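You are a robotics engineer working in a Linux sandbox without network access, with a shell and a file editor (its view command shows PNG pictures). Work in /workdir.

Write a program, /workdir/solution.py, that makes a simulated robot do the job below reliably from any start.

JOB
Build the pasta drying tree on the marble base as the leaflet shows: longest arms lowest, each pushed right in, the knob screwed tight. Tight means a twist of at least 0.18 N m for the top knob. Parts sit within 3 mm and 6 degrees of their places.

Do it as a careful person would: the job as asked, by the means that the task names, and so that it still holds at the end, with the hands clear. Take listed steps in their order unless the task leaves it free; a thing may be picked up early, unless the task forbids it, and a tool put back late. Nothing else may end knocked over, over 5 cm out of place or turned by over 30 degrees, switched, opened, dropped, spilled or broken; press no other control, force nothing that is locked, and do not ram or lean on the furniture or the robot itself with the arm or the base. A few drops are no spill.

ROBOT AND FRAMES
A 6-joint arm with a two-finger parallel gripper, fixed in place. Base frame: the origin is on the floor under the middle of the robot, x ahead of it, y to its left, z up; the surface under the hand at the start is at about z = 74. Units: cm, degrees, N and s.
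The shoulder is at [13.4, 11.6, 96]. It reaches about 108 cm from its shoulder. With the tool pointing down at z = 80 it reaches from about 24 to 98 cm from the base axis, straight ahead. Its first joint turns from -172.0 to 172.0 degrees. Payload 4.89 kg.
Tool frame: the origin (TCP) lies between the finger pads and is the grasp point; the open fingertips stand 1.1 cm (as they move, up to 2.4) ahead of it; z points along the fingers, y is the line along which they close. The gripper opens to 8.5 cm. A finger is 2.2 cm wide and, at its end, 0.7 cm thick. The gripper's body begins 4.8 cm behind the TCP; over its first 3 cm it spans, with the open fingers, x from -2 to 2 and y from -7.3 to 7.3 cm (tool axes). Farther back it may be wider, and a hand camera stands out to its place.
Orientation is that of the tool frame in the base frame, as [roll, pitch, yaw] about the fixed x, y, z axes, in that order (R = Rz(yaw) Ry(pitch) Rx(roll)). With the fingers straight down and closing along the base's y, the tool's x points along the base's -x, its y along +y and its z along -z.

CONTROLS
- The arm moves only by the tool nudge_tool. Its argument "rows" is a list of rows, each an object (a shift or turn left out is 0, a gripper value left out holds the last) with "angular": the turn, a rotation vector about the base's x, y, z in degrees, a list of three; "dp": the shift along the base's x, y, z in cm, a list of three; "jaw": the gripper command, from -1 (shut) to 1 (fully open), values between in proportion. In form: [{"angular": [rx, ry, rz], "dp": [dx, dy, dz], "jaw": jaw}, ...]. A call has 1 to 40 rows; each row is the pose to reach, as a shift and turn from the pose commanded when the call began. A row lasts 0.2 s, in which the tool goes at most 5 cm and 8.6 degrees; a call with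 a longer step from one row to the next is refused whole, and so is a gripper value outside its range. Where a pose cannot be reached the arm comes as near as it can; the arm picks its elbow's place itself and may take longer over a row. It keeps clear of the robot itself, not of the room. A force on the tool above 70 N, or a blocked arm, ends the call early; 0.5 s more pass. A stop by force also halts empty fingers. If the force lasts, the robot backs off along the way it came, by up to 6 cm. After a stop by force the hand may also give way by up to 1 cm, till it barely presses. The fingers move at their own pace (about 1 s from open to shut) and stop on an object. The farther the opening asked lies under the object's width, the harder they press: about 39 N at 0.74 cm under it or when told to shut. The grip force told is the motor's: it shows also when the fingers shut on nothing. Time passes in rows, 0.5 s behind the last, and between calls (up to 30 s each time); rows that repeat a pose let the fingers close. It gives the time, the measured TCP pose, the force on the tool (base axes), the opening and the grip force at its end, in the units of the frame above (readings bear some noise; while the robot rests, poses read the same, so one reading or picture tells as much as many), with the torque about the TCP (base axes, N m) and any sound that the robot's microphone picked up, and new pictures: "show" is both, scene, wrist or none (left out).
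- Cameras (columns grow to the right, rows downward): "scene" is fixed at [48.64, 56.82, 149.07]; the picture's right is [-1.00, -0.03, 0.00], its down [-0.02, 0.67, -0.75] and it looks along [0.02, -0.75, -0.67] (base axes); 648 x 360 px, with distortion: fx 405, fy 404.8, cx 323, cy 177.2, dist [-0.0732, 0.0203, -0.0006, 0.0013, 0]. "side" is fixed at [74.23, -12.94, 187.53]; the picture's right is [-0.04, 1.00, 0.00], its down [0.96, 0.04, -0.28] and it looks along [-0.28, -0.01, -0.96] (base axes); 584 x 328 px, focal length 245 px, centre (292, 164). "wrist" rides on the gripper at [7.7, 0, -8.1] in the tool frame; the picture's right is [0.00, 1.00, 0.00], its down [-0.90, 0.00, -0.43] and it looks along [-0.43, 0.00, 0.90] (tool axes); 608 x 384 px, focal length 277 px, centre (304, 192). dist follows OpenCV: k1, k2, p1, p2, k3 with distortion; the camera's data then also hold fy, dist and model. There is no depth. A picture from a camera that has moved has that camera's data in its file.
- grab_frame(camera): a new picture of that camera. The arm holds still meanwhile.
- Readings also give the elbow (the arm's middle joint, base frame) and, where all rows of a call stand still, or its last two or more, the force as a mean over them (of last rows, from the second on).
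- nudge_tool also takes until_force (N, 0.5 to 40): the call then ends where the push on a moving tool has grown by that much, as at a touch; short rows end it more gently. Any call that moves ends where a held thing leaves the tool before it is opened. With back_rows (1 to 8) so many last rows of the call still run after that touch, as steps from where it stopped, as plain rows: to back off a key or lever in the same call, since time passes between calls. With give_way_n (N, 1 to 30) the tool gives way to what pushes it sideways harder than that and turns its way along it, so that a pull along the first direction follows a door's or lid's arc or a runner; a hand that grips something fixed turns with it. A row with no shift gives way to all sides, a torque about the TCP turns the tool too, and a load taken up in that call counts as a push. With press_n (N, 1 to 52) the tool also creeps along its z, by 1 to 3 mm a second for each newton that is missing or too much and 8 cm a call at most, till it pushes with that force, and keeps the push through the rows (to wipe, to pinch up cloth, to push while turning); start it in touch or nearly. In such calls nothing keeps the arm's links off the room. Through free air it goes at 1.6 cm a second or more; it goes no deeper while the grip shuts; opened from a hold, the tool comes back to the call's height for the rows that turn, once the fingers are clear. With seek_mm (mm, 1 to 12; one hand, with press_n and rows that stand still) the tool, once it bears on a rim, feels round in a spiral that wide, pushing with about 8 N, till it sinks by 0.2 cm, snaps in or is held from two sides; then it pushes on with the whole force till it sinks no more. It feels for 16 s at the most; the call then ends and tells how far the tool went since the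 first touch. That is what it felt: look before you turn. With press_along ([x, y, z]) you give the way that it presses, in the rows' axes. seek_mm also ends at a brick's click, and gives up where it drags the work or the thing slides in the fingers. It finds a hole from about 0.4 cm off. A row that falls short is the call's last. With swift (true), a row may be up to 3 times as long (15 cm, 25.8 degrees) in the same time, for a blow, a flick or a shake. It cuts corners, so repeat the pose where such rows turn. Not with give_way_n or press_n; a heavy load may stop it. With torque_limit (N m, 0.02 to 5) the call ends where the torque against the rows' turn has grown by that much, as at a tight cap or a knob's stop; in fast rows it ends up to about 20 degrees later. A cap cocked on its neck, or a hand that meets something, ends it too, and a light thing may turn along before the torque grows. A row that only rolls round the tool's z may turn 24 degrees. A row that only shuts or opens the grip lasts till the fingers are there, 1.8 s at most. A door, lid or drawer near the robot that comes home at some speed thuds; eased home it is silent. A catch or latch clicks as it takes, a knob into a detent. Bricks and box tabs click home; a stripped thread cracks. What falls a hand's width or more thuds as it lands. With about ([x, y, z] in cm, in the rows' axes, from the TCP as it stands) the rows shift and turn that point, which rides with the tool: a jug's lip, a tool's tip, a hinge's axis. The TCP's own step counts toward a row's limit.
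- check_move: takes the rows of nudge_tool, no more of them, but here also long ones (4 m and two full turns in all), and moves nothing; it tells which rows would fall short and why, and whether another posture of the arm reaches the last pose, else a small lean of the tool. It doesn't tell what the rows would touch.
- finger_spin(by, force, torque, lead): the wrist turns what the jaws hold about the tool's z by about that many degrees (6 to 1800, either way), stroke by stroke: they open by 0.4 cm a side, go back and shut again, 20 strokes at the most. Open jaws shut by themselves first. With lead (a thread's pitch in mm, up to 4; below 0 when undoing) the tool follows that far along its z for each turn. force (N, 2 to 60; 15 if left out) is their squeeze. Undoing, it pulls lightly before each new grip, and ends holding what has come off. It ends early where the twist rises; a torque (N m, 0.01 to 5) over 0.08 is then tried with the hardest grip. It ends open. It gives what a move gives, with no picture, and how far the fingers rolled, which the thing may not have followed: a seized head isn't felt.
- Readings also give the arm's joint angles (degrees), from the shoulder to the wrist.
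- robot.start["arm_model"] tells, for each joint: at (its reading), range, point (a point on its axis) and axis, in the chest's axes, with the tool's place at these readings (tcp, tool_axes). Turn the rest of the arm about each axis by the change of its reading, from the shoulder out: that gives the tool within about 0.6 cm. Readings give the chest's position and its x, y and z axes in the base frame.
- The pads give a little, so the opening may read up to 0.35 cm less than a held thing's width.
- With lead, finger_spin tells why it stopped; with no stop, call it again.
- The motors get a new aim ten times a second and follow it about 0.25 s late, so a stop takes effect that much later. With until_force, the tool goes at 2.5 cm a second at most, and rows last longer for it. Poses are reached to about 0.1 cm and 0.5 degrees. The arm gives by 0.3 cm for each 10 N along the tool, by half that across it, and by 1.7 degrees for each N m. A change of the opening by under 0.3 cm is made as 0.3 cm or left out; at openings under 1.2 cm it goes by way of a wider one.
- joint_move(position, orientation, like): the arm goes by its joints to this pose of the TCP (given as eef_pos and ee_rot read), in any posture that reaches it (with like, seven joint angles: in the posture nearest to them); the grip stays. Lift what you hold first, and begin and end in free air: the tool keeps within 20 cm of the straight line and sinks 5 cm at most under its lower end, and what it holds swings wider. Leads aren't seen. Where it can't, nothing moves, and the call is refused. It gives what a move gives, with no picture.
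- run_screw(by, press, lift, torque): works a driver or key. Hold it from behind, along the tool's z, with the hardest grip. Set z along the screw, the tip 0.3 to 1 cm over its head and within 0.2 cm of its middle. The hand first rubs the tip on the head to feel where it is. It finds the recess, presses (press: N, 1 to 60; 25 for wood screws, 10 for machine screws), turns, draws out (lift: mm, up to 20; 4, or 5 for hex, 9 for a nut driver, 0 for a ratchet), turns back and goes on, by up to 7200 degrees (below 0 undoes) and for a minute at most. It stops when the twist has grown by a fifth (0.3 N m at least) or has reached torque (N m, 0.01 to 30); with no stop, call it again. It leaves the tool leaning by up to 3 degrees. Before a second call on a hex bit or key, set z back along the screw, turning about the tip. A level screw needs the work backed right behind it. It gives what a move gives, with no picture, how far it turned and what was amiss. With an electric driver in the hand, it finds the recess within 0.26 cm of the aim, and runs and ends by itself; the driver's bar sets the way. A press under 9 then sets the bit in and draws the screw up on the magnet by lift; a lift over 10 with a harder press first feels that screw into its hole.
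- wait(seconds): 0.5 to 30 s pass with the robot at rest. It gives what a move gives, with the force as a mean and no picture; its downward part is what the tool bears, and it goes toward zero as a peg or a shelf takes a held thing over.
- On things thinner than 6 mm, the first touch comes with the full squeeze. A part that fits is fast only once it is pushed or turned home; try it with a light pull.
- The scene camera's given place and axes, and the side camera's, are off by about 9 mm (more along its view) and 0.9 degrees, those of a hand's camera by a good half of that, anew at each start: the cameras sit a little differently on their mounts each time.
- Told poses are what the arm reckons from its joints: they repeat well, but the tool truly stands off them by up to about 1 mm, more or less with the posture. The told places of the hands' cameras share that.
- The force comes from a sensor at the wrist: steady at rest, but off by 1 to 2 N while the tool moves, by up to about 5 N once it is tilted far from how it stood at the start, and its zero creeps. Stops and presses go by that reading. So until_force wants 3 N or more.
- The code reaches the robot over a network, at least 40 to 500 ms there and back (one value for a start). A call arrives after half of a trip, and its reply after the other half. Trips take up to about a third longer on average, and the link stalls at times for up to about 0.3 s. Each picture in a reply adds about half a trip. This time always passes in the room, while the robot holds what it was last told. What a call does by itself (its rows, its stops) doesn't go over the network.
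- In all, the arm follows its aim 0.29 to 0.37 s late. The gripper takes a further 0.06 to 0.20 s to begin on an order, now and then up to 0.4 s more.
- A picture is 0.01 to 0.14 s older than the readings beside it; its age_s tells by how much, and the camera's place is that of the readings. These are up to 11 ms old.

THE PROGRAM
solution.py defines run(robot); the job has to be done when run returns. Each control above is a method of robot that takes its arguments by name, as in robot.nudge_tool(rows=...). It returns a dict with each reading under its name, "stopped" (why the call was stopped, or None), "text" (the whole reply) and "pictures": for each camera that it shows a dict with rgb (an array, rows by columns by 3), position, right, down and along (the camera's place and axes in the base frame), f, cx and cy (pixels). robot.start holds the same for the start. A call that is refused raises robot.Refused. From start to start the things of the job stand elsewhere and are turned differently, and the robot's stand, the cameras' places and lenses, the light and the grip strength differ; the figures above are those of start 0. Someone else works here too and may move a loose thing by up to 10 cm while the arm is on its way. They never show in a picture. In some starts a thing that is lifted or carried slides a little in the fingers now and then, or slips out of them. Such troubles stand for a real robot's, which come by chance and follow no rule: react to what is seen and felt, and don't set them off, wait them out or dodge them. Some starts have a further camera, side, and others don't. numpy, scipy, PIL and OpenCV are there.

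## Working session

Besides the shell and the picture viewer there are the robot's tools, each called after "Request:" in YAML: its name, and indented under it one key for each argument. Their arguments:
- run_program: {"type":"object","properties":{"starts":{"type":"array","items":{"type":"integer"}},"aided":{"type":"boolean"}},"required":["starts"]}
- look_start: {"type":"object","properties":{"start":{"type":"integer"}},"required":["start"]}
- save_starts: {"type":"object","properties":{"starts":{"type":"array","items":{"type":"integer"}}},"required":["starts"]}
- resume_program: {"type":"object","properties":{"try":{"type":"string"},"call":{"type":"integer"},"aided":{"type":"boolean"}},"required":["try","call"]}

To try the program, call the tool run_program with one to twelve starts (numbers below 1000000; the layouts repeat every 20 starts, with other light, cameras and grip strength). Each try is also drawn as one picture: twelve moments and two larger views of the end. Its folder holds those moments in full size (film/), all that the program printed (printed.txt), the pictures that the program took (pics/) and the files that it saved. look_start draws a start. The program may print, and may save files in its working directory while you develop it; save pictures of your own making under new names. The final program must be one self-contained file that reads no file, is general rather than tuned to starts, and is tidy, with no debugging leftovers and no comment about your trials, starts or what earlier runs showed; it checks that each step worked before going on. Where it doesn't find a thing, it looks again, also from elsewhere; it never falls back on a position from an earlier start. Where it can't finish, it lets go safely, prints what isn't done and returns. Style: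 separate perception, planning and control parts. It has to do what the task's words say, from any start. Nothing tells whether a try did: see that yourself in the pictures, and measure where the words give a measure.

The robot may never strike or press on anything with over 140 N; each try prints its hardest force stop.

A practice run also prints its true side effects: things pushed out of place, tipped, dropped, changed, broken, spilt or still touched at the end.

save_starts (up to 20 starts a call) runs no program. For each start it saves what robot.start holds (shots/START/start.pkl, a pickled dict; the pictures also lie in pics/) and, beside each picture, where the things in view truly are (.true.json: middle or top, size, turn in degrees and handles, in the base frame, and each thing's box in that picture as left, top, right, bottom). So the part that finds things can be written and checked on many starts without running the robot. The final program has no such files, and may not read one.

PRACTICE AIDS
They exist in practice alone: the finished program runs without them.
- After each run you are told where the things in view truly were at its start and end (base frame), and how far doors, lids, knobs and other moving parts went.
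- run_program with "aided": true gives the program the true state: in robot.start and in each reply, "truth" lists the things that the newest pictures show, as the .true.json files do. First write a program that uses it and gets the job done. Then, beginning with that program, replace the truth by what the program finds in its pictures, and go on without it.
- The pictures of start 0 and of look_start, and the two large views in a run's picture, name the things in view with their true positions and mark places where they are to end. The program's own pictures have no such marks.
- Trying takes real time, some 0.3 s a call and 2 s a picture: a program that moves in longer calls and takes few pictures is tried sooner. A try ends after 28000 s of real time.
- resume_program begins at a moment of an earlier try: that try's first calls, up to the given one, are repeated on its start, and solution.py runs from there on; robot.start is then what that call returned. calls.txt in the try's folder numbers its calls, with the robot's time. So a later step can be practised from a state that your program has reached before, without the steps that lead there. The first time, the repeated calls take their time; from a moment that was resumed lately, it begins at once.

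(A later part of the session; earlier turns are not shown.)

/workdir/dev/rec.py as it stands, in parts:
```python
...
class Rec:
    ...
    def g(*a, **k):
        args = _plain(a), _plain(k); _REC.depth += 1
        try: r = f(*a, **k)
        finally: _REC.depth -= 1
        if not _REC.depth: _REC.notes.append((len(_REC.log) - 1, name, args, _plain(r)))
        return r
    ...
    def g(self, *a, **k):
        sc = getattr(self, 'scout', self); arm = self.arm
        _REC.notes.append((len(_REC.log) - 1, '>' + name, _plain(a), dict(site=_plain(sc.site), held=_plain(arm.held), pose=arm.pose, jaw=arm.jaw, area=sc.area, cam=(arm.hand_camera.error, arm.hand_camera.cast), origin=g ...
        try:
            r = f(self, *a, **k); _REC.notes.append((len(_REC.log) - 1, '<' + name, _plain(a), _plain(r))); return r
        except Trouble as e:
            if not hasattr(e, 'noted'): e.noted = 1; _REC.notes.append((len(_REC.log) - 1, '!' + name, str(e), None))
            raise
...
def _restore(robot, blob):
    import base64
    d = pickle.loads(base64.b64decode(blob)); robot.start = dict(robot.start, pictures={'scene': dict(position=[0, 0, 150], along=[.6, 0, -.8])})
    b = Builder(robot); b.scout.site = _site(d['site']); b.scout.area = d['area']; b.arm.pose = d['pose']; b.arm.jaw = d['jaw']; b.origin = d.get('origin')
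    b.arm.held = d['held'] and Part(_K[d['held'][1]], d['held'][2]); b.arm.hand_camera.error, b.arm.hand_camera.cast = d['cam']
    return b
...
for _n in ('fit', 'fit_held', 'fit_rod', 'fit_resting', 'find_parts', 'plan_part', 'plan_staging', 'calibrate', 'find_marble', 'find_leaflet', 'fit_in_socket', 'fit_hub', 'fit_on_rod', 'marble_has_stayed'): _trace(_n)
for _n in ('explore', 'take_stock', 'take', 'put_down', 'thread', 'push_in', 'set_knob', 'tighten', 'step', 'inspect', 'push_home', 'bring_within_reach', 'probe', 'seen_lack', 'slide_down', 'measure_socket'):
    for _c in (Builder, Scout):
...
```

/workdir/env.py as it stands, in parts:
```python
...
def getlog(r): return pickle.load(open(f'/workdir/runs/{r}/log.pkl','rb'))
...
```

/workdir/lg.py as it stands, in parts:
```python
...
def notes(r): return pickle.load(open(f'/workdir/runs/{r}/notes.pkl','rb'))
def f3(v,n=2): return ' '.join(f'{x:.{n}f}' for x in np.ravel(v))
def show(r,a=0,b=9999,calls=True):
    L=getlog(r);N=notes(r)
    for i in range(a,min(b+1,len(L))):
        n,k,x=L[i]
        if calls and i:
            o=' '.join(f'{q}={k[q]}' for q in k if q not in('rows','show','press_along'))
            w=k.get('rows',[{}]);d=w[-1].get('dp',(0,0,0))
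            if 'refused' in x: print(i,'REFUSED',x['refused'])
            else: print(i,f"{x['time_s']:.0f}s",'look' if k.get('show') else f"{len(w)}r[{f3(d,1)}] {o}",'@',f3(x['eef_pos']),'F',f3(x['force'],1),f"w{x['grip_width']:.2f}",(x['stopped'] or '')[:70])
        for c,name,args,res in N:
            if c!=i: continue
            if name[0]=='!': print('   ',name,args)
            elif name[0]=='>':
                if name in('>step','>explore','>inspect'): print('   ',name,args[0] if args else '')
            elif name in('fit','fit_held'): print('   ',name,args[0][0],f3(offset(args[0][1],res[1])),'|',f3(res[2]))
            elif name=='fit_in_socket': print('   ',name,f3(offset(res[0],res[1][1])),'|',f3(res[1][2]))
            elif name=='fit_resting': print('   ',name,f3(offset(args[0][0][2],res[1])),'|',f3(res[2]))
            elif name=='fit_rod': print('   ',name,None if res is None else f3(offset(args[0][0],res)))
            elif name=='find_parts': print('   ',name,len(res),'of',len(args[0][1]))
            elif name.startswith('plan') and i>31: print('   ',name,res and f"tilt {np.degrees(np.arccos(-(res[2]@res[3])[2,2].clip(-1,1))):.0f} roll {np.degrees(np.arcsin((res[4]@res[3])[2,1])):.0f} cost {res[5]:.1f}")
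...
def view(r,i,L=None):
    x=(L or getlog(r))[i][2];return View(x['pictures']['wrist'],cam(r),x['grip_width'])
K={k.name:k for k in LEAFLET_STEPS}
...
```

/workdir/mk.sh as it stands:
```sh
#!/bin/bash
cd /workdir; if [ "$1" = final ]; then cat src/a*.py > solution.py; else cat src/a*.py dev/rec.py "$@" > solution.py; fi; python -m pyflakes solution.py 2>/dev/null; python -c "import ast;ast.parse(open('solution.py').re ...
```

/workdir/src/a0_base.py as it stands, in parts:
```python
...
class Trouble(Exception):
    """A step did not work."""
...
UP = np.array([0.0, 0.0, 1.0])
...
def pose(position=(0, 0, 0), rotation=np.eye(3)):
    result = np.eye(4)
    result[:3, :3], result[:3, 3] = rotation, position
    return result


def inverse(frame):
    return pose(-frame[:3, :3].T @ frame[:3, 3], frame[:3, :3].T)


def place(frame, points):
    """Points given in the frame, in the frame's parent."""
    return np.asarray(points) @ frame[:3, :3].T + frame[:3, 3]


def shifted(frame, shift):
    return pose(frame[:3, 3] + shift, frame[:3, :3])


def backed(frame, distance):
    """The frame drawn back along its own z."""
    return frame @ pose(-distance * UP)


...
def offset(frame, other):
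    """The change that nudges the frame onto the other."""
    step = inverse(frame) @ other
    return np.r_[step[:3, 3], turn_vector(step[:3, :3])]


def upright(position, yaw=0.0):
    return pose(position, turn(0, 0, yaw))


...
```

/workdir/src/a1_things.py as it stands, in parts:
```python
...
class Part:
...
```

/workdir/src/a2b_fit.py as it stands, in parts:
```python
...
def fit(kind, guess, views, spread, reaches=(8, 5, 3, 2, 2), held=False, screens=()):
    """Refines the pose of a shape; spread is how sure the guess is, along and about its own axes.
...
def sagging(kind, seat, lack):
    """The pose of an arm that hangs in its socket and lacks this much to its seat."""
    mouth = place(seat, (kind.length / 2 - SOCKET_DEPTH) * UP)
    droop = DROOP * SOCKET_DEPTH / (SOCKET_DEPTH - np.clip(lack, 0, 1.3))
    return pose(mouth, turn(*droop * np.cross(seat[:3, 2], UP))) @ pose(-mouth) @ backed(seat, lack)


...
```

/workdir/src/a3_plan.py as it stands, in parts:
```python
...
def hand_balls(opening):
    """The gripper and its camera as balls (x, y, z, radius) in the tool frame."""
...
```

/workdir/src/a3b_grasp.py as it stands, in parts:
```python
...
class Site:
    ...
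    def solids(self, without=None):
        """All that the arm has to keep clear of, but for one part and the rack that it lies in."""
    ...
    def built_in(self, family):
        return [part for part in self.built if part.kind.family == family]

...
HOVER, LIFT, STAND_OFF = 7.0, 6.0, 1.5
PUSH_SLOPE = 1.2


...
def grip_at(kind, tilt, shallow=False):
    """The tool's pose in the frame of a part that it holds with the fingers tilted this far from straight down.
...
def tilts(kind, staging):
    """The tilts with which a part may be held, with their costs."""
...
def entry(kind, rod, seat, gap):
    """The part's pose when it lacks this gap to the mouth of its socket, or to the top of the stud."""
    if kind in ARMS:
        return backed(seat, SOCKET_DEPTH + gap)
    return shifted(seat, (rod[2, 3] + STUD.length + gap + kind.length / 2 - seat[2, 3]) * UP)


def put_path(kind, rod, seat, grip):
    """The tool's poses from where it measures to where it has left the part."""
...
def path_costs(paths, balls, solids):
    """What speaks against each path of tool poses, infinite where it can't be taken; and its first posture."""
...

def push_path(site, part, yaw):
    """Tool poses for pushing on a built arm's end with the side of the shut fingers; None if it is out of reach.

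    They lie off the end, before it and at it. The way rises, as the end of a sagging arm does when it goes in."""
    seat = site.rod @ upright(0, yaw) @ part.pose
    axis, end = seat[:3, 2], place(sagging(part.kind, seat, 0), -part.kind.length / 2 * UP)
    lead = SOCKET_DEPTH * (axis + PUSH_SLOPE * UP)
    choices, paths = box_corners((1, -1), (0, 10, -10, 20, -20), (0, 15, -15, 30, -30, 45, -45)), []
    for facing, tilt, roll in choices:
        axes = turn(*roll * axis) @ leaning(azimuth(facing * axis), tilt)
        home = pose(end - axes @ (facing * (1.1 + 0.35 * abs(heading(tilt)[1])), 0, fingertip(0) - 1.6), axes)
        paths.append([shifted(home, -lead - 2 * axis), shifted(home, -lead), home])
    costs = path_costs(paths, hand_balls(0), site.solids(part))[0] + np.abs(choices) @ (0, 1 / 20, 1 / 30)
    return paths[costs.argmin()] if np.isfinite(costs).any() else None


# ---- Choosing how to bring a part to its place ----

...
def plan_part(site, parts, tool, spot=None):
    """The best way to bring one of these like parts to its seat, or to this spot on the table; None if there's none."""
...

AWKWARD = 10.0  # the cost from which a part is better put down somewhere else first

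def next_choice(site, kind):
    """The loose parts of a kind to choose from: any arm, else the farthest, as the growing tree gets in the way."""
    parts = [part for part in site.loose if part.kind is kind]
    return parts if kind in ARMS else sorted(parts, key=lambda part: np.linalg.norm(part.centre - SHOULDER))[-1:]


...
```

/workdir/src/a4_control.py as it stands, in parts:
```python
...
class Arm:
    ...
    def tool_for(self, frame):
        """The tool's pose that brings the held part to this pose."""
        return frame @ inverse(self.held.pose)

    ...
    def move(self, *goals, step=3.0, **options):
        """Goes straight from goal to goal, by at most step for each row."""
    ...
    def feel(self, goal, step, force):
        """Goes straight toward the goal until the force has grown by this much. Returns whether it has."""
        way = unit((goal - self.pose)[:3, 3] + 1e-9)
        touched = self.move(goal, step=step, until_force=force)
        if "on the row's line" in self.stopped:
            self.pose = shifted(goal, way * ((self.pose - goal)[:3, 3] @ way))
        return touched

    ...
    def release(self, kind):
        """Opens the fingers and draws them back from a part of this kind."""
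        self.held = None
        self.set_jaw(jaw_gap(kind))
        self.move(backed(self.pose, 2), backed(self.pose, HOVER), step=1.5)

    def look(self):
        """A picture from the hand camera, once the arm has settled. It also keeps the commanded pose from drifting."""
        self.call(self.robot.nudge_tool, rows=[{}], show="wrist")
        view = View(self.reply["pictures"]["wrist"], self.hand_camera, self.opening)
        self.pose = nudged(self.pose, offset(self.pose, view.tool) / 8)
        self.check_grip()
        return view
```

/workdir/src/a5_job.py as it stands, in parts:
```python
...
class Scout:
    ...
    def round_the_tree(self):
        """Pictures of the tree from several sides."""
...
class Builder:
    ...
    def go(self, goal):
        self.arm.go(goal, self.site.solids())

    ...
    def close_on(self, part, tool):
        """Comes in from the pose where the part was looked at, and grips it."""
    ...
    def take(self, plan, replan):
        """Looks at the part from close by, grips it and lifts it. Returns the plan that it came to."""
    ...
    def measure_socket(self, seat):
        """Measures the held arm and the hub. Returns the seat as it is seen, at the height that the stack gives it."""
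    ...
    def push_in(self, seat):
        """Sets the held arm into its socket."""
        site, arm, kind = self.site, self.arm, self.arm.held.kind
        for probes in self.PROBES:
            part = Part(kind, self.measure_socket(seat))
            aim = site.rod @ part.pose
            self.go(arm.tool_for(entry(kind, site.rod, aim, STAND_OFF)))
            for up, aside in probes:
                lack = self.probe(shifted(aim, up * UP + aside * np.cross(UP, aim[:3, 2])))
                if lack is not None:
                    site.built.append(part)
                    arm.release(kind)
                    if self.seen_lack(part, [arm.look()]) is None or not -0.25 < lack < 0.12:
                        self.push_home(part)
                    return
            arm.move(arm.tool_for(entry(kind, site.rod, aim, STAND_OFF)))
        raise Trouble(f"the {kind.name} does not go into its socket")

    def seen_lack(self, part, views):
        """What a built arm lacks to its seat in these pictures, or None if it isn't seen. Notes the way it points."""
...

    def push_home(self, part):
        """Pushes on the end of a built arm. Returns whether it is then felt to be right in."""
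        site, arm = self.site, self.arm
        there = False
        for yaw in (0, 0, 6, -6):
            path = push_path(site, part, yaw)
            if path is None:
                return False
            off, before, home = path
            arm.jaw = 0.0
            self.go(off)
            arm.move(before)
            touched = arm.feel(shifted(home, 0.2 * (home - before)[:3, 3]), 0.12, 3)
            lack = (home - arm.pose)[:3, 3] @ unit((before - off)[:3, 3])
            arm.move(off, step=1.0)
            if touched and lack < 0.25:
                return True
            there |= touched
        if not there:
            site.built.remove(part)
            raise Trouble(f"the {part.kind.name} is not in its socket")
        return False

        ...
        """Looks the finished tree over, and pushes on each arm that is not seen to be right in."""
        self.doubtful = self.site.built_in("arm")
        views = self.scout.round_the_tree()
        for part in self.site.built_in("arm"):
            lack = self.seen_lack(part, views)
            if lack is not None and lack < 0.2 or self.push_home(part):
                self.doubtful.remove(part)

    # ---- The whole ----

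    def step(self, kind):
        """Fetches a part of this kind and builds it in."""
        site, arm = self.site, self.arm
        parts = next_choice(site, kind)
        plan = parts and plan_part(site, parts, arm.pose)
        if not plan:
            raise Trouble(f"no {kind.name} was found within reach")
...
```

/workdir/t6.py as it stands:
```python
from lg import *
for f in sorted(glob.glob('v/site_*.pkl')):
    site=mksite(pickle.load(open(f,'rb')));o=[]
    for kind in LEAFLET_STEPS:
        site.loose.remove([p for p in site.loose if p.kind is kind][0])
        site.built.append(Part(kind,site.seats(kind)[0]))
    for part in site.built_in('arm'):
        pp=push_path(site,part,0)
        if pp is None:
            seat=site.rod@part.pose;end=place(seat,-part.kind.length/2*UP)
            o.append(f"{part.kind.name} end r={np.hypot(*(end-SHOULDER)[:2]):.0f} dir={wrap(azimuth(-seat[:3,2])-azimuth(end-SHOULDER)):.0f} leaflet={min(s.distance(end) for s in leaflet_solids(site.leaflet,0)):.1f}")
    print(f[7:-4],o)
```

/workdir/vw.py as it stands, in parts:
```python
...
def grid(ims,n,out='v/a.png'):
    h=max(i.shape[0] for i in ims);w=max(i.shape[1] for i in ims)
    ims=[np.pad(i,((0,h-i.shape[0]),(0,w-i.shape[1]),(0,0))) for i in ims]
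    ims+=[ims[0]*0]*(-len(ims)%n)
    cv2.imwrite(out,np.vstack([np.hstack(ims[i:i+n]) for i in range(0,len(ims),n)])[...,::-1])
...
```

```bash
cd /workdir; python - <<'E'
p='src/a3b_grasp.py';s=open(p).read()
i=s.index("def push_path(");j=s.index("# ---- Choosing how")
s=s[:i]+s[j:]
s=s.replace("PUSH_SLOPE = 1.2\n","REGRIP_GAP = 3.6  # the opening with which the fingers pass an arm that is built in\n")
s=s.replace('''AWKWARD = 10.0''','''def plan_regrip(site, part):
    """The grip with which an arm that is built in can be pushed on; None if it is out of reach."""
    kind, seat = part.kind, site.rod @ part.pose
    choices = list(product(tilts(kind, False).items(), range(-60, 61, 15)))
    grips = [upright(0, roll) @ grip_at(kind, tilt) for (tilt, _), roll in choices]
    paths = [put_path(kind, site.rod, seat, grip) for grip in grips]
    costs = path_costs(paths, hand_balls(REGRIP_GAP), site.solids(part))[0]
    costs += [cost + abs(roll) / 25 for (_, cost), roll in choices]
    return grips[costs.argmin()] if np.isfinite(costs).any() else None


AWKWARD = 10.0''')
open(p,'w').write(s)
p='src/a5_job.py';s=open(p).read()
def rep(a,b,new):
    global s
    i=s.index(a);j=s.index(b,i);s=s[:i]+new+s[j:]
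s=s.replace('''                    if self.seen_lack(part, [arm.look()]) is None or not -0.25 < lack < 0.12:
                        self.push_home(part)
                    return
''','''                    self.push_home(part, [arm.look()], felt=-0.25 < lack < 0.12)
                    return
''')
rep("    def push_home(","    # ---- The whole ----",'''    def push_on(self, part, grip, lack):
        """Takes hold of a built arm, lifts it level so that it cannot bind, and pushes. Returns how far it went."""
        site, arm, kind = self.site, self.arm, part.kind
        seat = site.rod @ part.pose
        hanging = sagging(kind, seat, lack)
        arm.jaw = REGRIP_GAP
        self.go(backed(hanging @ grip, HOVER))
        try:
            self.close_on(Part(kind, hanging), hanging @ grip)
        except Slipped:
            site.built.remove(part)
            arm.release(kind)
            raise Trouble(f"the {kind.name} is not in its socket") from None
        try:
            arm.move(arm.tool_for(backed(seat, lack + 0.1)), step=0.2)
            arm.feel(arm.tool_for(backed(seat, -1.0)), 0.1, 3)
            return lack + offset(seat, arm.load)[2]
        finally:
            arm.release(kind)

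    def push_home(self, part, views, felt=True):
        """Returns whether a built arm is right in. It is pushed on until it is seen so, or goes no farther."""
        for _ in range(3):
            lack = self.seen_lack(part, views)
            if felt and lack is not None and lack < 0.2:
                return True
            grip = plan_regrip(self.site, part)
            if grip is None:
                break
            if self.push_on(part, grip, np.clip(lack or 0, 0, 1.2)) < 0.15:
                return True
            views, felt = [self.arm.look()], True
        return False

    def inspect(self):
        """Looks the finished tree over."""
        self.doubtful = self.site.built_in("arm")
        views = self.scout.round_the_tree()
        self.doubtful = [part for part in self.doubtful if not self.push_home(part, views)]

''')
open(p,'w').write(s)
p='dev/rec.py';s=open(p).read()
s=s.replace("'probe',","'probe', 'push_on',");open(p,'w').write(s)
E
cat dev/blob.py > dev/x.py; cat >> dev/x.py <<'E'

def experiment(robot):
    import base64
    b=_restore(robot,_BLOB);arm=b.arm;site=b.site;seat=pickle.loads(base64.b64decode(_ARGS))[0];kind=arm.held.kind
    def true_lack(part):
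        T=[t for t in arm.reply.get('truth',[]) if t['name']==kind.name];s=site.rod@part.pose
        if not T: return None
        t=min(T,key=lambda t:np.linalg.norm(t['centre']-s[:3,3]));return np.round([-(t['centre']-s[:3,3])@s[:3,2],t['centre'][2]-s[2,3]],2)
    for n,(short,blind) in enumerate(((.9,False),(.9,True),(.45,True))):
        if n:
            parts=next_choice(site,kind);plan=plan_part(site,parts,arm.pose)
            plan=b.take(plan,lambda seen: plan_part(site,[seen],arm.pose));seat=inverse(site.rod)@plan.put
        part=Part(kind,b.measure_socket(seat));aim=site.rod@part.pose
        b.go(arm.tool_for(entry(kind,site.rod,aim,STAND_OFF)))
        for up,aside in b.PROBES[0]:
            a=shifted(aim,up*UP+aside*np.cross(UP,aim[:3,2]));before=arm.tool_for(backed(a,2.4));arm.move(before)
            if not arm.feel(arm.tool_for(backed(a,short)),.1,3): break
            print('miss',up,aside,-offset(a,arm.load)[2]);arm.move(before)
        site.built.append(part);arm.release(kind)
        lack=b.seen_lack(part,[arm.look()]);print('seen',lack,'true',true_lack(part))
        for k in range(2):
            grip=plan_regrip(site,part)
            if grip is None: print('no grip');break
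            tr=b.push_on(part,grip,0 if blind else np.clip(lack or 0,0,1.2));lack=b.seen_lack(part,[arm.look()])
            print('  travel %.2f'%tr,'seen',lack,'true',true_lack(part))
E
./mk.sh dev/x.py; sed -i 's/pp=push_path(site,part,0)/pp=plan_regrip(site,part)/' t6.py; python t6.py
```

```text
0 []
019_start100 []
019_start103 ['long arm end r=88 dir=-27 leaflet=4.1', 'medium arm end r=87 dir=10 leaflet=10.5']
019_start106 []
019_start108 ['medium arm end r=44 dir=158 leaflet=37.8']
019_start109 []
1 ['medium arm end r=81 dir=-2 leaflet=20.4']
10 []
11 ['medium arm end r=80 dir=-15 leaflet=11.5']
13 ['medium arm end r=83 dir=-6 leaflet=6.7']
15 ['medium arm end r=81 dir=3 leaflet=26.6']
16 ['medium arm end r=85 dir=-3 leaflet=15.5']
18 []
2 ['long arm end r=88 dir=21 leaflet=24.7', 'medium arm end r=85 dir=-16 leaflet=13.5']
4 []
5 []
7 []
```

Request:
resume_program:
  try: "019_start100"
  call: 108
  aided: true

```text
start 100: the program ran to its end; ended at 506 s after 108 calls; force stops 0; side effects: none; picture: runs/022_start100/film.png
truly, at the start (base frame, cm): marble base middle [57.2, -23.8, 88.0], turned -136.0 degrees; long sleeve middle [15.4, -61.5, 79.0], turned -179.0 degrees; pale hub middle [75.7, -11.9, 75.2], turned 151.0 degrees; long arm middle [77.2, 9.7, 76.1], turned -60.0 degrees; long arm middle [28.3, -35.0, 76.1], turned -18.0 degrees; long arm middle [66.1, 3.3, 76.1], turned -60.0 degrees; long arm middle [26.3, -41.1, 76.1], turned -18.0 degrees; short sleeve middle [23.6, -58.0, 75.8], turned 81.0 degrees; dark hub middle [51.0, -9.3, 75.2], turned -33.0 degrees; medium arm middle [71.6, 6.5, 76.1], turned -60.0 degrees; medium arm middle [24.3, -47.1, 76.1], turned -18.0 degrees; medium arm middle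 [29.3, -32.0, 76.1], turned -18.0 degrees; medium arm middle [68.9, 4.9, 76.1], turned -60.0 degrees; short sleeve middle [62.0, -40.6, 75.8], turned 151.0 degrees; pale hub middle [94.3, -18.8, 75.2], turned -37.0 degrees; short arm middle [63.3, 1.7, 76.1], turned -60.0 degrees
truly, at the end (base frame, cm): marble base middle [57.2, -23.8, 88.0], turned -136.0 degrees; long sleeve middle [57.2, -23.8, 81.4], turned -121.0 degrees; pale hub middle [57.2, -23.8, 87.6], turned -1.0 degrees; long arm middle [57.3, -14.9, 87.4], turned -90.0 degrees; long arm middle [57.1, -32.6, 87.4], turned -91.0 degrees; long arm middle [48.4, -23.7, 87.3], turned 0.0 degrees; long arm middle [67.6, -38.9, 74.5], turned -2.0 degrees; short sleeve middle [23.6, -58.0, 75.8], turned 81.0 degrees; dark hub middle [51.0, -9.3, 75.2], turned -33.0 degrees; medium arm middle [71.6, 6.5, 76.1], turned -60.0 degrees; medium arm middle [24.2, -47.3, 76.1], turned -18.0 degrees; medium arm middle [29.3, -32.1, 76.1], turned -18.0 degrees; medium arm middle [68.9, 4.9, 76.1], turned -60.0 degrees; short sleeve middle [62.0, -40.6, 75.8], turned 151.0 degrees; pale hub middle [94.3, -18.8, 75.2], turned -37.0 degrees; short arm middle [63.3, 1.7, 76.1], turned -60.0 degrees
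seen 0.8343714180855315 true [ 0.83 -0.7 ]
  travel 0.97 seen 0.02671093878677766 true [ 0.03 -0.4 ]
  travel 0.09 seen 0.03664226013358274 true [ 0.03 -0.4 ]
miss 0.06 0 1.6598143813665729
miss 0.23 0 1.8295703929620828
seen 1.0013446336792953 true [ 1.  -0.7]
  travel 0.46 seen 0.6743300371716288 true [ 0.5 -0.3]
  travel 0.62 seen 0.11654340088375648 true [ 0.  -0.2]
miss 0.06 0 1.7597171465652508
miss 0.23 0 1.7793871157351617
miss -0.11 0 1.6198995767516209
miss 0.11 0.16 1.7526646498180583
miss 0.11 -0.16 1.7677516988327682
seen None true [-8.79 -0.2 ]
Traceback (most recent call last):
  File "solution.py", line 2013, in run
    try: (globals().get('experiment') or _run)(robot)
         ~~~~~~~~~~~~~~~~~~~~~~~~~~~~~~~~~~~~~^^^^^^^
  File "solution.py", line 2041, in experiment
    tr=b.push_on(part,grip,0 if blind else np.clip(lack or 0,0,1.2));lack=b.seen_lack(part,[arm.look()])
  File "solution.py", line 1988, in g
    r = f(self, *a, **k); _REC.notes.append((len(_REC.log) - 1, '<' + name, _plain(a), _plain(r))); return r
  File "solution.py", line 1863, in push_on
    raise Trouble(f"the {kind.name} is not in its socket") from None
<run_path>.Trouble: the long arm is not in its socket
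```

```bash
cd /workdir; python - <<'E'
s=open('lg.py').read()
i=s.index("            elif name in('fit','fit_held')");j=s.index("            elif name=='fit_resting'")
s=s[:i]+'''            elif name[0]=='<':
                if name in('<probe','<push_on','<seen_lack','<slide_down','<push_home'): print('   ',name,res)
            elif name=='fit': print('   ',name,args[0][0],f3(offset(args[0][1],res[1])),'|',f3(res[2]))
            elif name=='fit_held': print('   ',name,args[0][0],f3(offset(args[0][1],res)))
            elif name in('fit_hub','fit_on_rod','fit_in_socket'): print('   ',name,f3(offset(args[0][0]['rod']@args[0][1][2],res[1])),'|',f3(res[2]))
'''+s[j:]
open('lg.py','w').write(s)
E
python lg.py 021_start100 0 70 | grep -v "^[0-9]* [0-9]*s [0-9]*r.*\]  @" | cut -c1-150; echo; python lg.py 022_start100 28 108 | grep -v "^[0-9]* [0-9]*s [0-9]*r.*\]  @" | cut -c1-150
```

```text
3 339s look @ 42.83 -17.92 94.33 F -0.3 -0.3 0.0 w0.99 
5 341s look @ 43.87 -21.48 91.16 F -0.2 -0.5 0.4 w0.99 
    fit_held long arm 0.00 -0.01 0.04 -0.04 0.00 -0.00
    fit_hub 0.02 0.04 -0.03 -0.07 0.00 -0.17 | nan 0.84 1.00
8 347s 15r[1.5 -0.0 -0.0] until_force=3 @ 46.79 -24.03 89.35 F -0.5 -0.4 0.4 w0.99 
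11 351s look @ 42.93 -25.30 95.06 F -0.2 -0.6 0.4 w2.28 
    fit_in_socket -0.45 0.17 -0.78 1.32 3.76 -0.01 | 0.97 1.00 nan
    <seen_lack 0.7824317390053253
14 358s 20r[2.4 -0.1 0.0] until_force=3 @ 38.51 -23.37 87.64 F -1.4 0.5 0.1 w0.00 stopped in row 12: the force on the tool changed by as much as was a
16 361s look @ 35.38 -23.29 87.64 F -0.2 0.3 0.1 w0.00 
19 366s 20r[2.4 -0.1 0.0] until_force=3 @ 38.55 -23.35 87.62 F -1.2 0.4 0.7 w0.00 stopped in row 13: the force on the tool changed by as much as was a
21 368s look @ 35.35 -23.28 87.66 F -0.3 0.4 0.0 w0.00 
23 374s look @ 31.53 -41.40 84.65 F -0.4 0.4 -0.1 w2.28 
25 377s look @ 32.62 -36.47 83.77 F -0.2 0.2 -0.4 w2.28 
    fit_resting -0.05 -0.03 0.03 -0.07 -0.00 0.00 | 1.00 1.00 nan
27 380s 7r[-1.8 0.6 -2.9] until_force=7 @ 29.01 -35.22 77.81 F -0.2 0.3 0.5 w2.28 
31 387s look @ 50.39 -36.72 89.27 F 0.4 -0.1 0.3 w0.99 
33 389s look @ 52.39 -37.07 91.09 F -0.1 -0.8 0.2 w0.99 
    fit_held long arm 0.00 0.00 0.04 -0.01 -0.00 0.00
    fit_hub 0.01 0.08 0.05 -0.13 -0.05 0.20 | nan 0.85 0.84
36 395s 15r[0.0 1.5 0.0] until_force=3 @ 56.56 -34.20 89.35 F -0.7 -0.4 1.0 w0.99 
39 399s look @ 54.90 -37.99 94.97 F 0.0 -0.2 0.4 w2.28 
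    fit_in_socket -0.44 -0.07 -0.93 -0.49 3.74 -0.02 | 0.95 1.00 nan
    <seen_lack 0.9302253710433988
    plan_part tilt 33 roll -30 cost 7.1
41 403s look @ 32.74 -37.95 84.67 F 0.3 0.4 0.7 w2.28 
43 406s look @ 30.61 -42.51 83.81 F 0.0 1.0 0.1 w2.28 
    fit_resting -0.04 -0.04 0.02 0.01 -0.01 -0.00 | 1.00 1.00 nan
45 409s 7r[-1.8 0.6 -2.9] until_force=7 @ 27.05 -41.35 77.84 F 0.1 0.8 0.2 w2.28 
49 418s look @ 71.81 -23.35 89.17 F -0.3 0.1 0.9 w0.99 
51 420s look @ 70.74 -19.30 89.02 F -1.1 0.8 -0.1 w0.99 
    fit_held long arm 0.00 -0.00 0.02 0.04 0.00 -0.00
    fit_hub 0.02 0.04 -0.03 -0.01 -0.01 0.20 | nan 0.87 0.98
54 427s 16r[-1.5 0.0 0.0] until_force=3 @ 67.71 -23.13 89.19 F -0.4 0.7 0.0 w0.99 
57 431s look @ 71.61 -20.33 94.33 F -0.3 0.8 -0.3 w2.28 
    fit_in_socket -0.40 0.07 -0.84 0.73 3.43 0.04 | 0.97 1.00 nan
    <seen_lack 0.8366610413679183
60 439s 24r[-2.4 0.1 1.4] until_force=3 @ 75.89 -23.97 87.05 F -0.8 1.0 0.1 w0.00 stopped in row 15: the force on the tool changed by as much as was a
62 441s look @ 79.12 -24.15 86.26 F -1.0 0.3 -0.2 w0.00 
65 447s 24r[-2.4 0.1 1.4] until_force=3 @ 75.80 -24.01 87.05 F -0.8 0.4 -0.6 w0.00 stopped in row 16: the force on the tool changed by as much as was 
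67 450s look @ 79.09 -24.14 86.24 F -1.1 0.9 0.3 w0.00 

    <push_on 0.08946553409343494
29 380s look @ 43.87 -25.43 94.97 F 0.1 -0.2 0.5 w2.28 
    fit_in_socket -0.30 0.07 -0.04 0.81 2.82 -0.00 | 1.00 1.00 nan
    <seen_lack 0.03664226013358274
31 386s look @ 31.55 -41.41 84.60 F 0.0 0.6 0.2 w2.28 
33 388s look @ 32.66 -36.51 83.75 F -0.9 0.1 0.1 w2.28 
    fit_resting -0.05 -0.05 0.02 -0.05 -0.01 0.00 | 1.00 1.00 nan
35 392s 7r[-1.8 0.6 -2.9] until_force=7 @ 29.07 -35.30 77.86 F 0.0 0.8 1.0 w2.28 
39 399s look @ 50.41 -36.82 89.33 F 0.0 -0.8 0.6 w0.99 
41 401s look @ 52.39 -37.22 91.12 F -0.2 -1.4 0.3 w0.99 
    fit_held long arm 0.00 -0.01 0.13 0.03 0.00 -0.00
    fit_hub 0.00 0.07 0.06 -0.14 -0.03 0.31 | nan 0.86 0.87
44 406s 16r[0.0 1.5 0.0] until_force=3 @ 56.52 -35.19 89.32 F 0.3 -0.7 0.0 w0.99 stopped in row 11: the force on the tool changed by as much as was as
47 410s 15r[0.0 1.5 0.0] until_force=3 @ 56.53 -35.36 89.54 F -0.7 -1.2 0.4 w0.99 stopped in row 9: the force on the tool changed by as much as was as
50 416s 15r[0.0 1.5 -0.0] until_force=3 @ 56.56 -34.44 89.22 F 0.0 -1.3 0.3 w0.99 
53 420s look @ 54.97 -38.09 94.86 F 0.1 -0.5 0.6 w2.28 
    fit_in_socket -0.45 -0.14 -1.00 -0.58 3.76 -0.01 | 0.90 1.00 nan
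    <seen_lack 1.0013446336792953
56 424s 7r[0.8 2.0 -2.7] until_force=7 @ 56.61 -33.42 88.95 F -0.1 -0.8 0.8 w3.56 
59 429s 12r[0.0 1.1 0.0] until_force=3 @ 56.60 -32.89 89.33 F 0.0 -0.7 0.0 w0.99 stopped in row 8: the force on the tool changed by as much as was ask
    <push_on 0.45901400930157266
62 433s look @ 54.99 -36.74 94.98 F 0.1 -0.4 0.4 w2.28 
    fit_in_socket -0.43 -0.02 -0.67 0.00 3.78 -0.03 | 0.97 1.00 nan
    <seen_lack 0.6743300371716288
65 438s 7r[1.5 2.0 -2.4] until_force=7 @ 56.30 -33.44 88.77 F -0.1 -0.3 1.0 w3.56 
68 444s 12r[0.0 1.1 0.0] until_force=3 @ 56.27 -32.76 89.19 F 0.4 -1.5 0.4 w0.99 stopped in row 11: the force on the tool changed by as much as was as
    <push_on 0.6187279813056428
71 448s look @ 53.31 -36.53 94.20 F 0.4 -0.7 1.1 w2.28 
    fit_in_socket -0.29 0.00 -0.12 0.26 2.75 -0.03 | 0.99 1.00 nan
    <seen_lack 0.11654340088375648
    plan_part tilt 33 roll -30 cost 7.1
73 452s look @ 32.77 -38.03 84.67 F -0.2 0.4 0.4 w2.28 
75 454s look @ 30.62 -42.62 83.77 F -0.5 0.4 0.7 w2.28 
    fit_resting -0.05 0.02 0.01 -0.03 -0.01 0.00 | 0.99 1.00 nan
77 457s 7r[-1.8 0.6 -2.9] until_force=7 @ 26.97 -41.42 77.87 F 0.3 0.8 0.4 w2.28 
81 466s look @ 71.78 -23.34 89.18 F -0.6 0.8 0.8 w0.97 
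83 469s look @ 70.67 -19.40 88.96 F -0.5 0.4 0.0 w0.97 
    fit_held long arm 0.00 -0.00 0.16 0.08 0.00 -0.00
    fit_hub 0.03 0.07 -0.01 -0.01 0.03 0.56 | nan 0.91 0.88
86 474s 20r[-1.9 0.0 0.0] until_force=3 @ 68.73 -23.13 89.19 F 0.8 0.8 0.0 w0.97 stopped in row 10: the force on the tool changed by as much as was as
89 478s 20r[-1.9 0.0 0.0] until_force=3 @ 68.75 -23.11 89.36 F 0.1 0.2 -0.6 w0.97 stopped in row 9: the force on the tool changed by as much as was as
92 482s 20r[-1.9 0.0 -0.0] until_force=3 @ 68.59 -23.14 88.99 F 0.1 0.9 0.1 w0.97 stopped in row 11: the force on the tool changed by as much as was a
95 486s 20r[-1.9 0.0 0.0] until_force=3 @ 68.72 -23.31 89.25 F 0.0 0.9 0.2 w0.97 stopped in row 9: the force on the tool changed by as much as was ask
98 491s 20r[-1.9 0.0 -0.0] until_force=3 @ 68.74 -23.01 89.27 F -0.2 1.2 0.6 w0.97 stopped in row 10: the force on the tool changed by as much as was 
102 496s look @ 73.22 -20.16 94.31 F -1.0 0.4 -0.8 w2.28 
    fit_in_socket 0.07 0.64 0.03 5.66 0.34 0.12 | 0.07 nan nan
    <seen_lack None
105 501s 8r[-2.1 -1.4 -2.4] until_force=7 @ 66.91 -23.11 88.80 F -0.8 0.7 -0.5 w3.56 
    !push_on the long arm is not in its socket
```

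```bash
cd /workdir; python - <<'E'
from lg import *
M=lambda x:pose(x['eef_pos'],Rotation.from_euler('xyz',x['ee_rot'],degrees=True).as_matrix())
for r,rng in (('021_start100',[(25,37),(43,55)]),('022_start100',[(33,51),(75,99)])):
    L=getlog(r);N=notes(r)
    for a,b in rng:
        print(r)
        for i in range(a,b):
            n,k,x=L[i];print(i,'look' if k.get('show') else len(k['rows']),k.get('until_force',''),x['eef_pos'],x['ee_rot'],x['grip_width'],x['grasp_force'])
            for c,name,args,res in N:
                if c==i and name=='fit_held':
                    V=[view(r,v[1],L) for v in args[0][2]];g=args[0][1];ref=inverse(grip_at(LONG_ARM,33))
                    print('    guess vs nominal',f3(offset(ref,g)),' tip',f3(place(g,8*UP)))
                    f=fit(LONG_ARM,g,V,(0.15,0.1,0.04,0.7,1.0,0.1),(5,3,2,2),held=True);print('    free fit',f3(offset(g,f.pose)),f3(f.support))
                if c==i and name=='>probe': print('    believed-measured',f3(offset(res['pose'],M(x))),'aim z',f3(args[0][2,3]))
E
```

```text
021_start100
25 look  [32.62, -36.47, 83.77] [-180.0, -32.9, 161.7] 2.28 0.1
26 2  [30.85, -35.87, 80.86] [180.0, -33.0, 161.8] 2.28 0.1
27 7 7 [29.01, -35.22, 77.81] [180.0, -33.0, 161.8] 2.28 0.1
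28 1  [29.01, -35.22, 77.81] [180.0, -33.0, 161.8] 0.99 30.0
29 5  [29.05, -35.26, 83.86] [179.9, -33.0, 161.8] 0.99 29.8
30 11  [50.39, -36.73, 89.28] [162.4, -31.9, 98.0] 0.99 29.9
31 look  [50.39, -36.72, 89.27] [162.4, -31.9, 98.1] 0.99 30.1
32 3  [52.4, -37.08, 91.1] [159.9, -43.7, 99.6] 0.99 29.5
33 look  [52.39, -37.07, 91.09] [159.9, -43.6, 99.5] 0.99 29.6
    guess vs nominal 0.05 0.00 -0.06 0.00 -0.00 0.00  tip 6.38 0.00 6.19
    free fit 0.04 0.00 0.01 0.01 0.08 0.00 0.87 0.93 nan
34 3  [56.47, -36.84, 89.3] [162.4, -31.9, 98.3] 0.99 29.8
35 1  [56.53, -35.74, 89.34] [162.4, -31.9, 98.3] 0.99 29.4
36 15 3 [56.56, -34.2, 89.35] [162.4, -31.9, 98.3] 0.99 29.3
021_start100
43 look  [30.61, -42.51, 83.81] [-179.8, -32.9, 161.5] 2.28 0.1
44 2  [28.8, -41.94, 80.76] [-180.0, -33.0, 161.5] 2.28 0.0
45 7 7 [27.05, -41.35, 77.84] [179.9, -33.0, 161.5] 2.28 0.0
46 1  [27.03, -41.32, 77.94] [179.9, -33.0, 161.5] 0.99 30.0
47 5  [27.02, -41.33, 83.84] [179.9, -33.1, 161.5] 0.99 30.5
48 22  [71.81, -23.35, 89.16] [-145.5, -28.0, 160.3] 0.99 29.9
49 look  [71.81, -23.35, 89.17] [-145.5, -28.0, 160.3] 0.99 30.0
50 3  [70.76, -19.37, 89.0] [-140.5, -39.2, 157.6] 0.99 30.0
51 look  [70.74, -19.3, 89.02] [-140.5, -39.2, 157.6] 0.99 29.7
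    guess vs nominal -0.06 -0.00 -0.00 -0.00 0.01 0.00  tip 6.37 -0.00 6.31
    free fit 0.03 -0.00 0.00 0.03 0.02 -0.00 0.98 0.90 nan
52 3  [70.25, -23.25, 89.26] [-145.7, -28.1, 160.8] 0.99 30.1
53 1  [69.24, -23.18, 89.24] [-145.7, -28.0, 160.8] 0.99 29.7
54 16 3 [67.71, -23.13, 89.19] [-145.7, -28.0, 160.8] 0.99 29.6
022_start100
33 look  [32.66, -36.51, 83.75] [-179.9, -33.2, 161.7] 2.28 0.0
34 2  [30.86, -35.92, 80.79] [-180.0, -32.9, 161.7] 2.28 0.0
35 7 7 [29.07, -35.3, 77.86] [180.0, -32.7, 161.7] 2.28 0.0
36 1  [29.08, -35.3, 77.87] [180.0, -32.7, 161.7] 0.99 29.8
37 5  [29.07, -35.28, 83.88] [180.0, -32.7, 161.7] 0.99 30.1
38 11  [50.41, -36.82, 89.32] [162.4, -31.3, 97.7] 0.99 29.7
39 look  [50.41, -36.82, 89.33] [162.5, -31.3, 97.7] 0.99 30.0
40 3  [52.39, -37.22, 91.13] [159.6, -43.4, 99.4] 0.99 29.7
41 look  [52.39, -37.22, 91.12] [159.7, -43.3, 99.4] 0.99 29.7
    guess vs nominal -0.00 0.00 0.05 -0.00 0.30 0.00  tip 6.46 0.00 6.26
    free fit 0.12 -0.01 0.01 0.03 0.58 0.00 0.85 0.73 nan
42 3  [56.44, -37.03, 89.32] [162.3, -31.5, 98.0] 0.99 29.8
43 1  [56.46, -35.9, 89.37] [162.3, -31.5, 98.0] 0.99 29.9
44 16 3 [56.52, -35.19, 89.32] [162.4, -31.1, 97.8] 0.99 29.8
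45 1  [56.56, -35.96, 89.41] [162.5, -31.6, 98.3] 0.99 29.8
46 1  [56.55, -35.96, 89.49] [162.5, -31.6, 98.3] 0.99 29.7
47 15 3 [56.53, -35.36, 89.54] [162.5, -31.6, 98.3] 0.99 29.4
48 1  [56.49, -35.94, 89.54] [162.4, -31.6, 98.3] 0.99 30.0
49 1  [56.48, -35.93, 89.25] [162.5, -31.6, 98.3] 0.99 30.2
50 15 3 [56.56, -34.44, 89.22] [162.5, -31.6, 98.3] 0.99 30.1
022_start100
75 look  [30.62, -42.62, 83.77] [-179.9, -33.1, 161.5] 2.28 0.1
76 2  [28.81, -42.04, 80.85] [-179.9, -33.1, 161.5] 2.28 0.0
77 7 7 [26.97, -41.42, 77.87] [-179.9, -33.1, 161.5] 2.28 0.0
78 1  [26.97, -41.43, 77.86] [-179.9, -33.1, 161.5] 0.99 29.7
79 5  [26.93, -41.42, 83.88] [180.0, -33.1, 161.5] 0.97 29.2
80 22  [71.79, -23.34, 89.17] [-145.4, -28.1, 160.2] 0.97 29.5
81 look  [71.78, -23.34, 89.18] [-145.4, -28.1, 160.2] 0.97 29.9
82 3  [70.66, -19.41, 88.96] [-140.6, -39.4, 157.9] 0.97 29.7
83 look  [70.67, -19.4, 88.96] [-140.6, -39.4, 157.8] 0.97 30.4
    guess vs nominal 0.02 -0.00 -0.01 -0.00 -0.08 0.00  tip 6.39 -0.00 6.25
    free fit 0.14 -0.00 0.02 0.07 0.79 -0.00 0.98 1.00 nan
84 3  [70.47, -23.15, 89.11] [-145.7, -28.3, 160.9] 0.97 29.7
85 1  [69.34, -23.13, 89.18] [-145.6, -28.2, 160.9] 0.97 30.1
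86 20 3 [68.73, -23.13, 89.19] [-145.7, -28.2, 160.9] 0.97 29.3
87 1  [69.37, -23.15, 89.19] [-145.7, -28.3, 160.9] 0.97 30.4
88 1  [69.36, -23.13, 89.34] [-145.7, -28.3, 160.9] 0.97 29.7
89 20 3 [68.75, -23.11, 89.36] [-145.7, -28.3, 160.9] 0.97 29.7
90 1  [69.37, -23.15, 89.32] [-145.7, -28.3, 160.9] 0.97 30.0
91 1  [69.36, -23.14, 89.01] [-145.6, -28.3, 160.9] 0.97 29.5
92 20 3 [68.59, -23.14, 88.99] [-145.7, -28.2, 160.9] 0.97 29.9
93 1  [69.34, -23.1, 89.0] [-145.7, -28.3, 160.9] 0.97 30.1
94 1  [69.38, -23.32, 89.21] [-145.7, -28.3, 160.9] 0.97 29.2
95 20 3 [68.72, -23.31, 89.25] [-145.7, -28.3, 160.9] 0.97 29.2
96 1  [69.37, -23.23, 89.25] [-145.7, -28.3, 160.9] 0.97 29.7
97 1  [69.42, -23.0, 89.24] [-145.7, -28.3, 160.9] 0.97 29.4
98 20 3 [68.74, -23.01, 89.27] [-145.7, -28.0, 161.0] 0.97 29.7
```

```bash
cd /workdir; cat > t7.py <<'E'
from lg import *
for r in sys.argv[1:]:
    L=getlog(r);N=notes(r);print(r);line=''
    ev=sorted([(c,1,i,(name,args,res)) for i,(c,name,args,res) in enumerate(N)]+[(i,0,0,x) for i,x in enumerate(L) if i])
    first=False
    for c,t,_,e in ev:
        if t==0:
            n,k,x=e
            if k.get('until_force')==3: line+=f" P{len(k['rows'])-int(x['stopped'].split()[3][:-1]) if x['stopped'] else '-'}"
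            continue
        name,args,res=e
        if name=='>push_in': 
            if line: print(line)
            line='';first=True
        if name=='fit_held' and 'arm' in args[0][0] and first:
            first=False;kind=K[args[0][0]];V=[view(r,v[1],L) for v in args[0][2]];g=args[0][1]
            f1=fit(kind,g,V,(0.01,0.1,0.15,0.7,0.05,0.1),(5,3,2,2),held=True);f=fit(kind,g,V,(0.15,0.1,0.04,0.7,1.0,0.1),(5,3,2,2),held=True)
            tip=lambda p:place(inverse(g)@p,kind.length/2*UP)-kind.length/2*UP
            tilt=np.degrees(np.arcsin(abs(g[2,2])))
            line=f"  {kind.name[0]} t{tilt:.0f} w{V[0].opening:.2f} ax {tip(f1.pose)[2]:+.2f} ({f1.outer:.2f}) free up {tip(f.pose)[0]:+.2f} ax {tip(f.pose)[2]:+.2f} ({f.outer:.2f}) "
    print(line)
E
python t7.py 019_start100 019_start101 019_start103 019_start105 019_start107 019_start108 019_start109
```

```text
019_start100
  l t33 w0.99 ax -0.00 (0.98) free up -0.01 ax +0.00 (0.98)  P1
  l t33 w0.99 ax +0.03 (1.00) free up +0.04 ax +0.01 (0.99)  P21 P24 P22 P24 P24 P3
  l t33 w0.99 ax -0.02 (0.98) free up -0.04 ax +0.00 (0.98)  P23 P2
  l t33 w0.99 ax +0.06 (0.80) free up +0.08 ax +0.00 (0.80)  P22 P21 P24 P25 P12 P0
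  m t45 w0.99 ax +0.09 (0.88) free up +0.13 ax +0.01 (0.86)  P23 P23 P23 P22 P4 P2
  m t45 w0.99 ax +0.05 (0.68) free up +0.06 ax +0.01 (0.74)  P22 P23 P2
  m t33 w0.97 ax -0.03 (0.86) free up -0.06 ax -0.00 (0.86)  P1
  m t0 w0.97 ax -0.03 (1.00) free up +0.02 ax -0.02 (1.00)  P21
  m t0 w0.97 ax -0.03 (1.00) free up +0.01 ax -0.02 (1.00) 
  m t0 w0.97 ax -0.01 (1.00) free up -0.00 ax -0.01 (1.00)  P20
  m t0 w0.97 ax -0.02 (1.00) free up +0.03 ax -0.02 (1.00)  P22
  m t0 w0.97 ax -0.05 (1.00) free up +0.07 ax -0.04 (1.00) 
  m t0 w0.97 ax -0.02 (1.00) free up +0.01 ax -0.02 (1.00) 
  m t0 w0.97 ax -0.01 (0.93) free up +0.03 ax -0.01 (1.00) 
  m t0 w0.97 ax -0.00 (1.00) free up +0.01 ax +0.00 (1.00) 
019_start101
  l t45 w1.01 ax -0.05 (0.98) free up -0.06 ax -0.00 (0.99)  P2
  l t45 w1.01 ax +0.02 (0.98) free up +0.02 ax +0.00 (0.98)  P2
  l t33 w1.01 ax -0.01 (1.00) free up -0.01 ax -0.00 (1.00)  P2
  l t33 w1.01 ax -0.02 (1.00) free up -0.03 ax -0.00 (1.00)  P1
  m t45 w0.97 ax -0.05 (0.81) free up -0.08 ax -0.01 (0.81)  P1
  m t33 w1.01 ax +0.01 (0.93) free up +0.03 ax +0.00 (0.94)  P1 P6 P8 P8 P9
  m t11 w0.97 ax +0.04 (1.00) free up +0.02 ax +0.04 (1.00)  P2
  m t45 w0.97 ax -0.10 (0.89) free up -0.15 ax -0.01 (0.89)  P3
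  s t45 w1.01 ax -0.05 (0.93) free up -0.08 ax -0.01 (0.91)  P1
  s t45 w1.01 ax +0.02 (0.77) free up +0.02 ax +0.01 (0.77)  P21 P23 P3
  s t33 w1.01 ax +0.01 (1.00) free up +0.03 ax +0.00 (1.00)  P21 P23 P0
  s t33 w1.01 ax +0.09 (1.00) free up +0.14 ax +0.03 (1.00)  P22 P23 P2
019_start103
  l t45 w0.99 ax +0.06 (1.00) free up +0.07 ax +0.01 (1.00)  P3
  l t45 w0.99 ax -0.04 (1.00) free up -0.06 ax -0.00 (1.00)  P2
  l t33 w0.99 ax -0.03 (1.00) free up -0.05 ax -0.00 (1.00)  P22 P2
  l t22 w0.95 ax -0.01 (1.00) free up -0.02 ax +0.00 (1.00)  P1
  m t33 w0.99 ax +0.04 (0.85) free up +0.07 ax +0.01 (0.85)  P20 P26 P3
  m t33 w0.95 ax -0.03 (0.92) free up -0.07 ax -0.00 (0.94)  P1
  m t45 w0.99 ax +0.00 (0.88) free up +0.00 ax +0.00 (0.88)  P22 P2
  m t11 w0.95 ax +0.00 (0.82) free up -0.01 ax +0.00 (0.82)  P21
  m t11 w0.95 ax +0.02 (0.83) free up +0.03 ax +0.02 (0.83)  P2 P2 P2
  s t45 w0.95 ax -0.00 (0.91) free up -0.00 ax -0.00 (0.91)  P2
  s t33 w0.99 ax -0.04 (1.00) free up -0.05 ax -0.02 (0.93)  P1
  s t33 w0.99 ax +0.04 (0.98) free up +0.09 ax +0.01 (0.98)  P21 P22 P3
  s t22 w0.95 ax -0.02 (0.94) free up -0.00 ax -0.02 (0.94)  P21 P22 P22 P21 P22 P21 P21 P21
  s t22 w0.95 ax +0.01 (0.98) free up +0.01 ax +0.01 (0.98)  P21 P21 P2
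019_start105
  l t45 w1.00 ax -0.02 (0.81) free up -0.03 ax +0.00 (0.81)  P1
  l t33 w1.00 ax -0.03 (1.00) free up -0.07 ax -0.00 (0.99)  P1
  l t45 w1.00 ax -0.01 (1.00) free up -0.02 ax +0.00 (1.00)  P2
  l t22 w1.00 ax -0.01 (1.00) free up -0.03 ax -0.00 (1.00)  P20 P24 P2
  m t33 w1.00 ax +0.02 (0.72) free up +0.03 ax +0.00 (0.67)  P22 P21 P2
  m t45 w1.00 ax -0.02 (0.67) free up -0.03 ax -0.00 (0.67)  P22 P23 P3
  m t33 w1.00 ax +0.02 (0.88) free up +0.02 ax +0.01 (0.85)  P22 P23 P3
  m t22 w1.00 ax +0.05 (1.00) free up +0.07 ax +0.03 (1.00)  P21 P24 P23 P23 P21 P22 P22 P23
  m t22 w0.96 ax -0.01 (1.00) free up -0.06 ax -0.00 (1.00)  P2
  s t45 w1.00 ax +0.01 (0.91) free up +0.00 ax +0.00 (0.91)  P2
  s t45 w0.96 ax -0.03 (0.89) free up -0.05 ax -0.01 (0.87)  P0
  s t33 w1.00 ax +0.03 (1.00) free up +0.04 ax +0.02 (1.00)  P1
  s t22 w1.00 ax -0.08 (0.80) free up -0.03 ax -0.05 (0.73)  P19 P22 P22 P22 P22 P21 P18 P27
019_start107
  l t33 w1.00 ax +0.08 (0.81) free up +0.13 ax +0.01 (0.78)  P23 P2
  l t33 w1.00 ax -0.07 (0.83) free up -0.12 ax -0.01 (0.81)  P2
  l t33 w1.00 ax -0.00 (0.93) free up -0.01 ax +0.00 (0.93)  P2
  l t33 w1.00 ax +0.01 (0.99) free up +0.00 ax +0.00 (0.99)  P2
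  m t33 w1.00 ax +0.03 (0.76) free up +0.06 ax +0.01 (0.75)  P23 P21 P15 P27 P24 P22 P17 P23
  m t33 w1.00 ax -0.00 (0.79) free up -0.01 ax +0.00 (0.78)  P23 P22 P14 P13 P10 P1
  m t45 w1.00 ax +0.02 (0.82) free up +0.04 ax +0.00 (0.78)  P2
  m t33 w1.00 ax -0.04 (0.74) free up -0.08 ax -0.01 (0.76)  P22 P23 P2
  m t11 w1.00 ax -0.05 (0.92) free up -0.01 ax -0.04 (0.92)  P2 P11 P17
  s t33 w1.00 ax +0.08 (0.75) free up +0.15 ax +0.03 (0.77)  P21 P23 P21 P23 P21 P22 P2
  s t45 w1.00 ax +0.02 (0.86) free up +0.04 ax +0.00 (0.86)  P21 P23 P3
  s t33 w1.00 ax +0.03 (0.70) free up +0.05 ax +0.01 (0.70)  P21 P23 P23 P24 P22 P23 P5 P2
  s t22 w1.00 ax +0.02 (0.98) free up +0.07 ax +0.01 (1.00)  P23 P22 P3
019_start108
  l t45 w1.01 ax -0.06 (0.99) free up -0.08 ax -0.01 (0.99)  P1
  l t45 w1.01 ax -0.10 (0.96) free up -0.14 ax -0.01 (0.94)  P1
  l t33 w1.01 ax +0.04 (0.91) free up +0.07 ax +0.01 (0.91)  P23 P3
  l t33 w1.01 ax -0.03 (1.00) free up -0.08 ax -0.00 (1.00)  P1
019_start109
  l t33 w0.99 ax +0.01 (0.68) free up +0.01 ax +0.00 (0.68)  P2
  l t45 w0.99 ax +0.01 (0.29) free up +0.01 ax +0.00 (0.29)  P16 P26 P22 P22 P21 P25 P15 P25
  l t45 w0.96 ax +0.00 (0.36) free up +0.00 ax +0.00 (0.36)  P2
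  l t33 w0.96 ax -0.00 (1.00) free up -0.01 ax +0.00 (1.00)  P23 P23 P3
  l t22 w0.99 ax -0.06 (0.77) free up -0.10 ax -0.02 (0.77)  P1
  m t33 w0.99 ax -0.05 (0.55) free up -0.08 ax -0.01 (0.56)  P1
  m t45 w0.99 ax +0.00 (0.59) free up -0.00 ax +0.00 (0.59)  P10 P1
  m t22 w0.99 ax -0.04 (0.88) free up -0.08 ax -0.01 (0.88)  P20 P22 P2
  m t45 w0.96 ax -0.09 (0.98) free up -0.13 ax -0.01 (0.98)  P2
  s t33 w0.99 ax +0.02 (0.76) free up +0.03 ax +0.01 (0.76)  P21 P22 P23 P22 P22 P23 P21 P22
  s t33 w0.96 ax +0.02 (0.86) free up +0.01 ax +0.01 (0.86)  P1
  s t33 w0.96 ax -0.03 (0.85) free up -0.07 ax -0.01 (0.85)  P29 P18
  s t33 w0.96 ax -0.00 (0.83) free up -0.01 ax +0.00 (0.83)  P22
  s t33 w0.96 ax -0.01 (0.85) free up -0.02 ax -0.00 (0.87)  P26 P19
  s t45 w0.96 ax -0.04 (0.84) free up -0.07 ax -0.01 (0.89) 
  s t45 w0.96 ax +0.02 (0.91) free up +0.04 ax +0.00 (0.89)  P25
  s t45 w0.96 ax +0.07 (0.89) free up +0.11 ax +0.01 (0.93) 
```

```bash
cd /workdir; python - <<'E'
from lg import *
r='022_start100';L=getlog(r)
ims=[]
for i in (73,75):
    v=view(r,i,L);ims.append(cv2.resize(v.rgb[60:384,100:508],None,fx=2.3,fy=2.3,interpolation=cv2.INTER_CUBIC))
grid(ims,2)
E
```

```text
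(no output)
```

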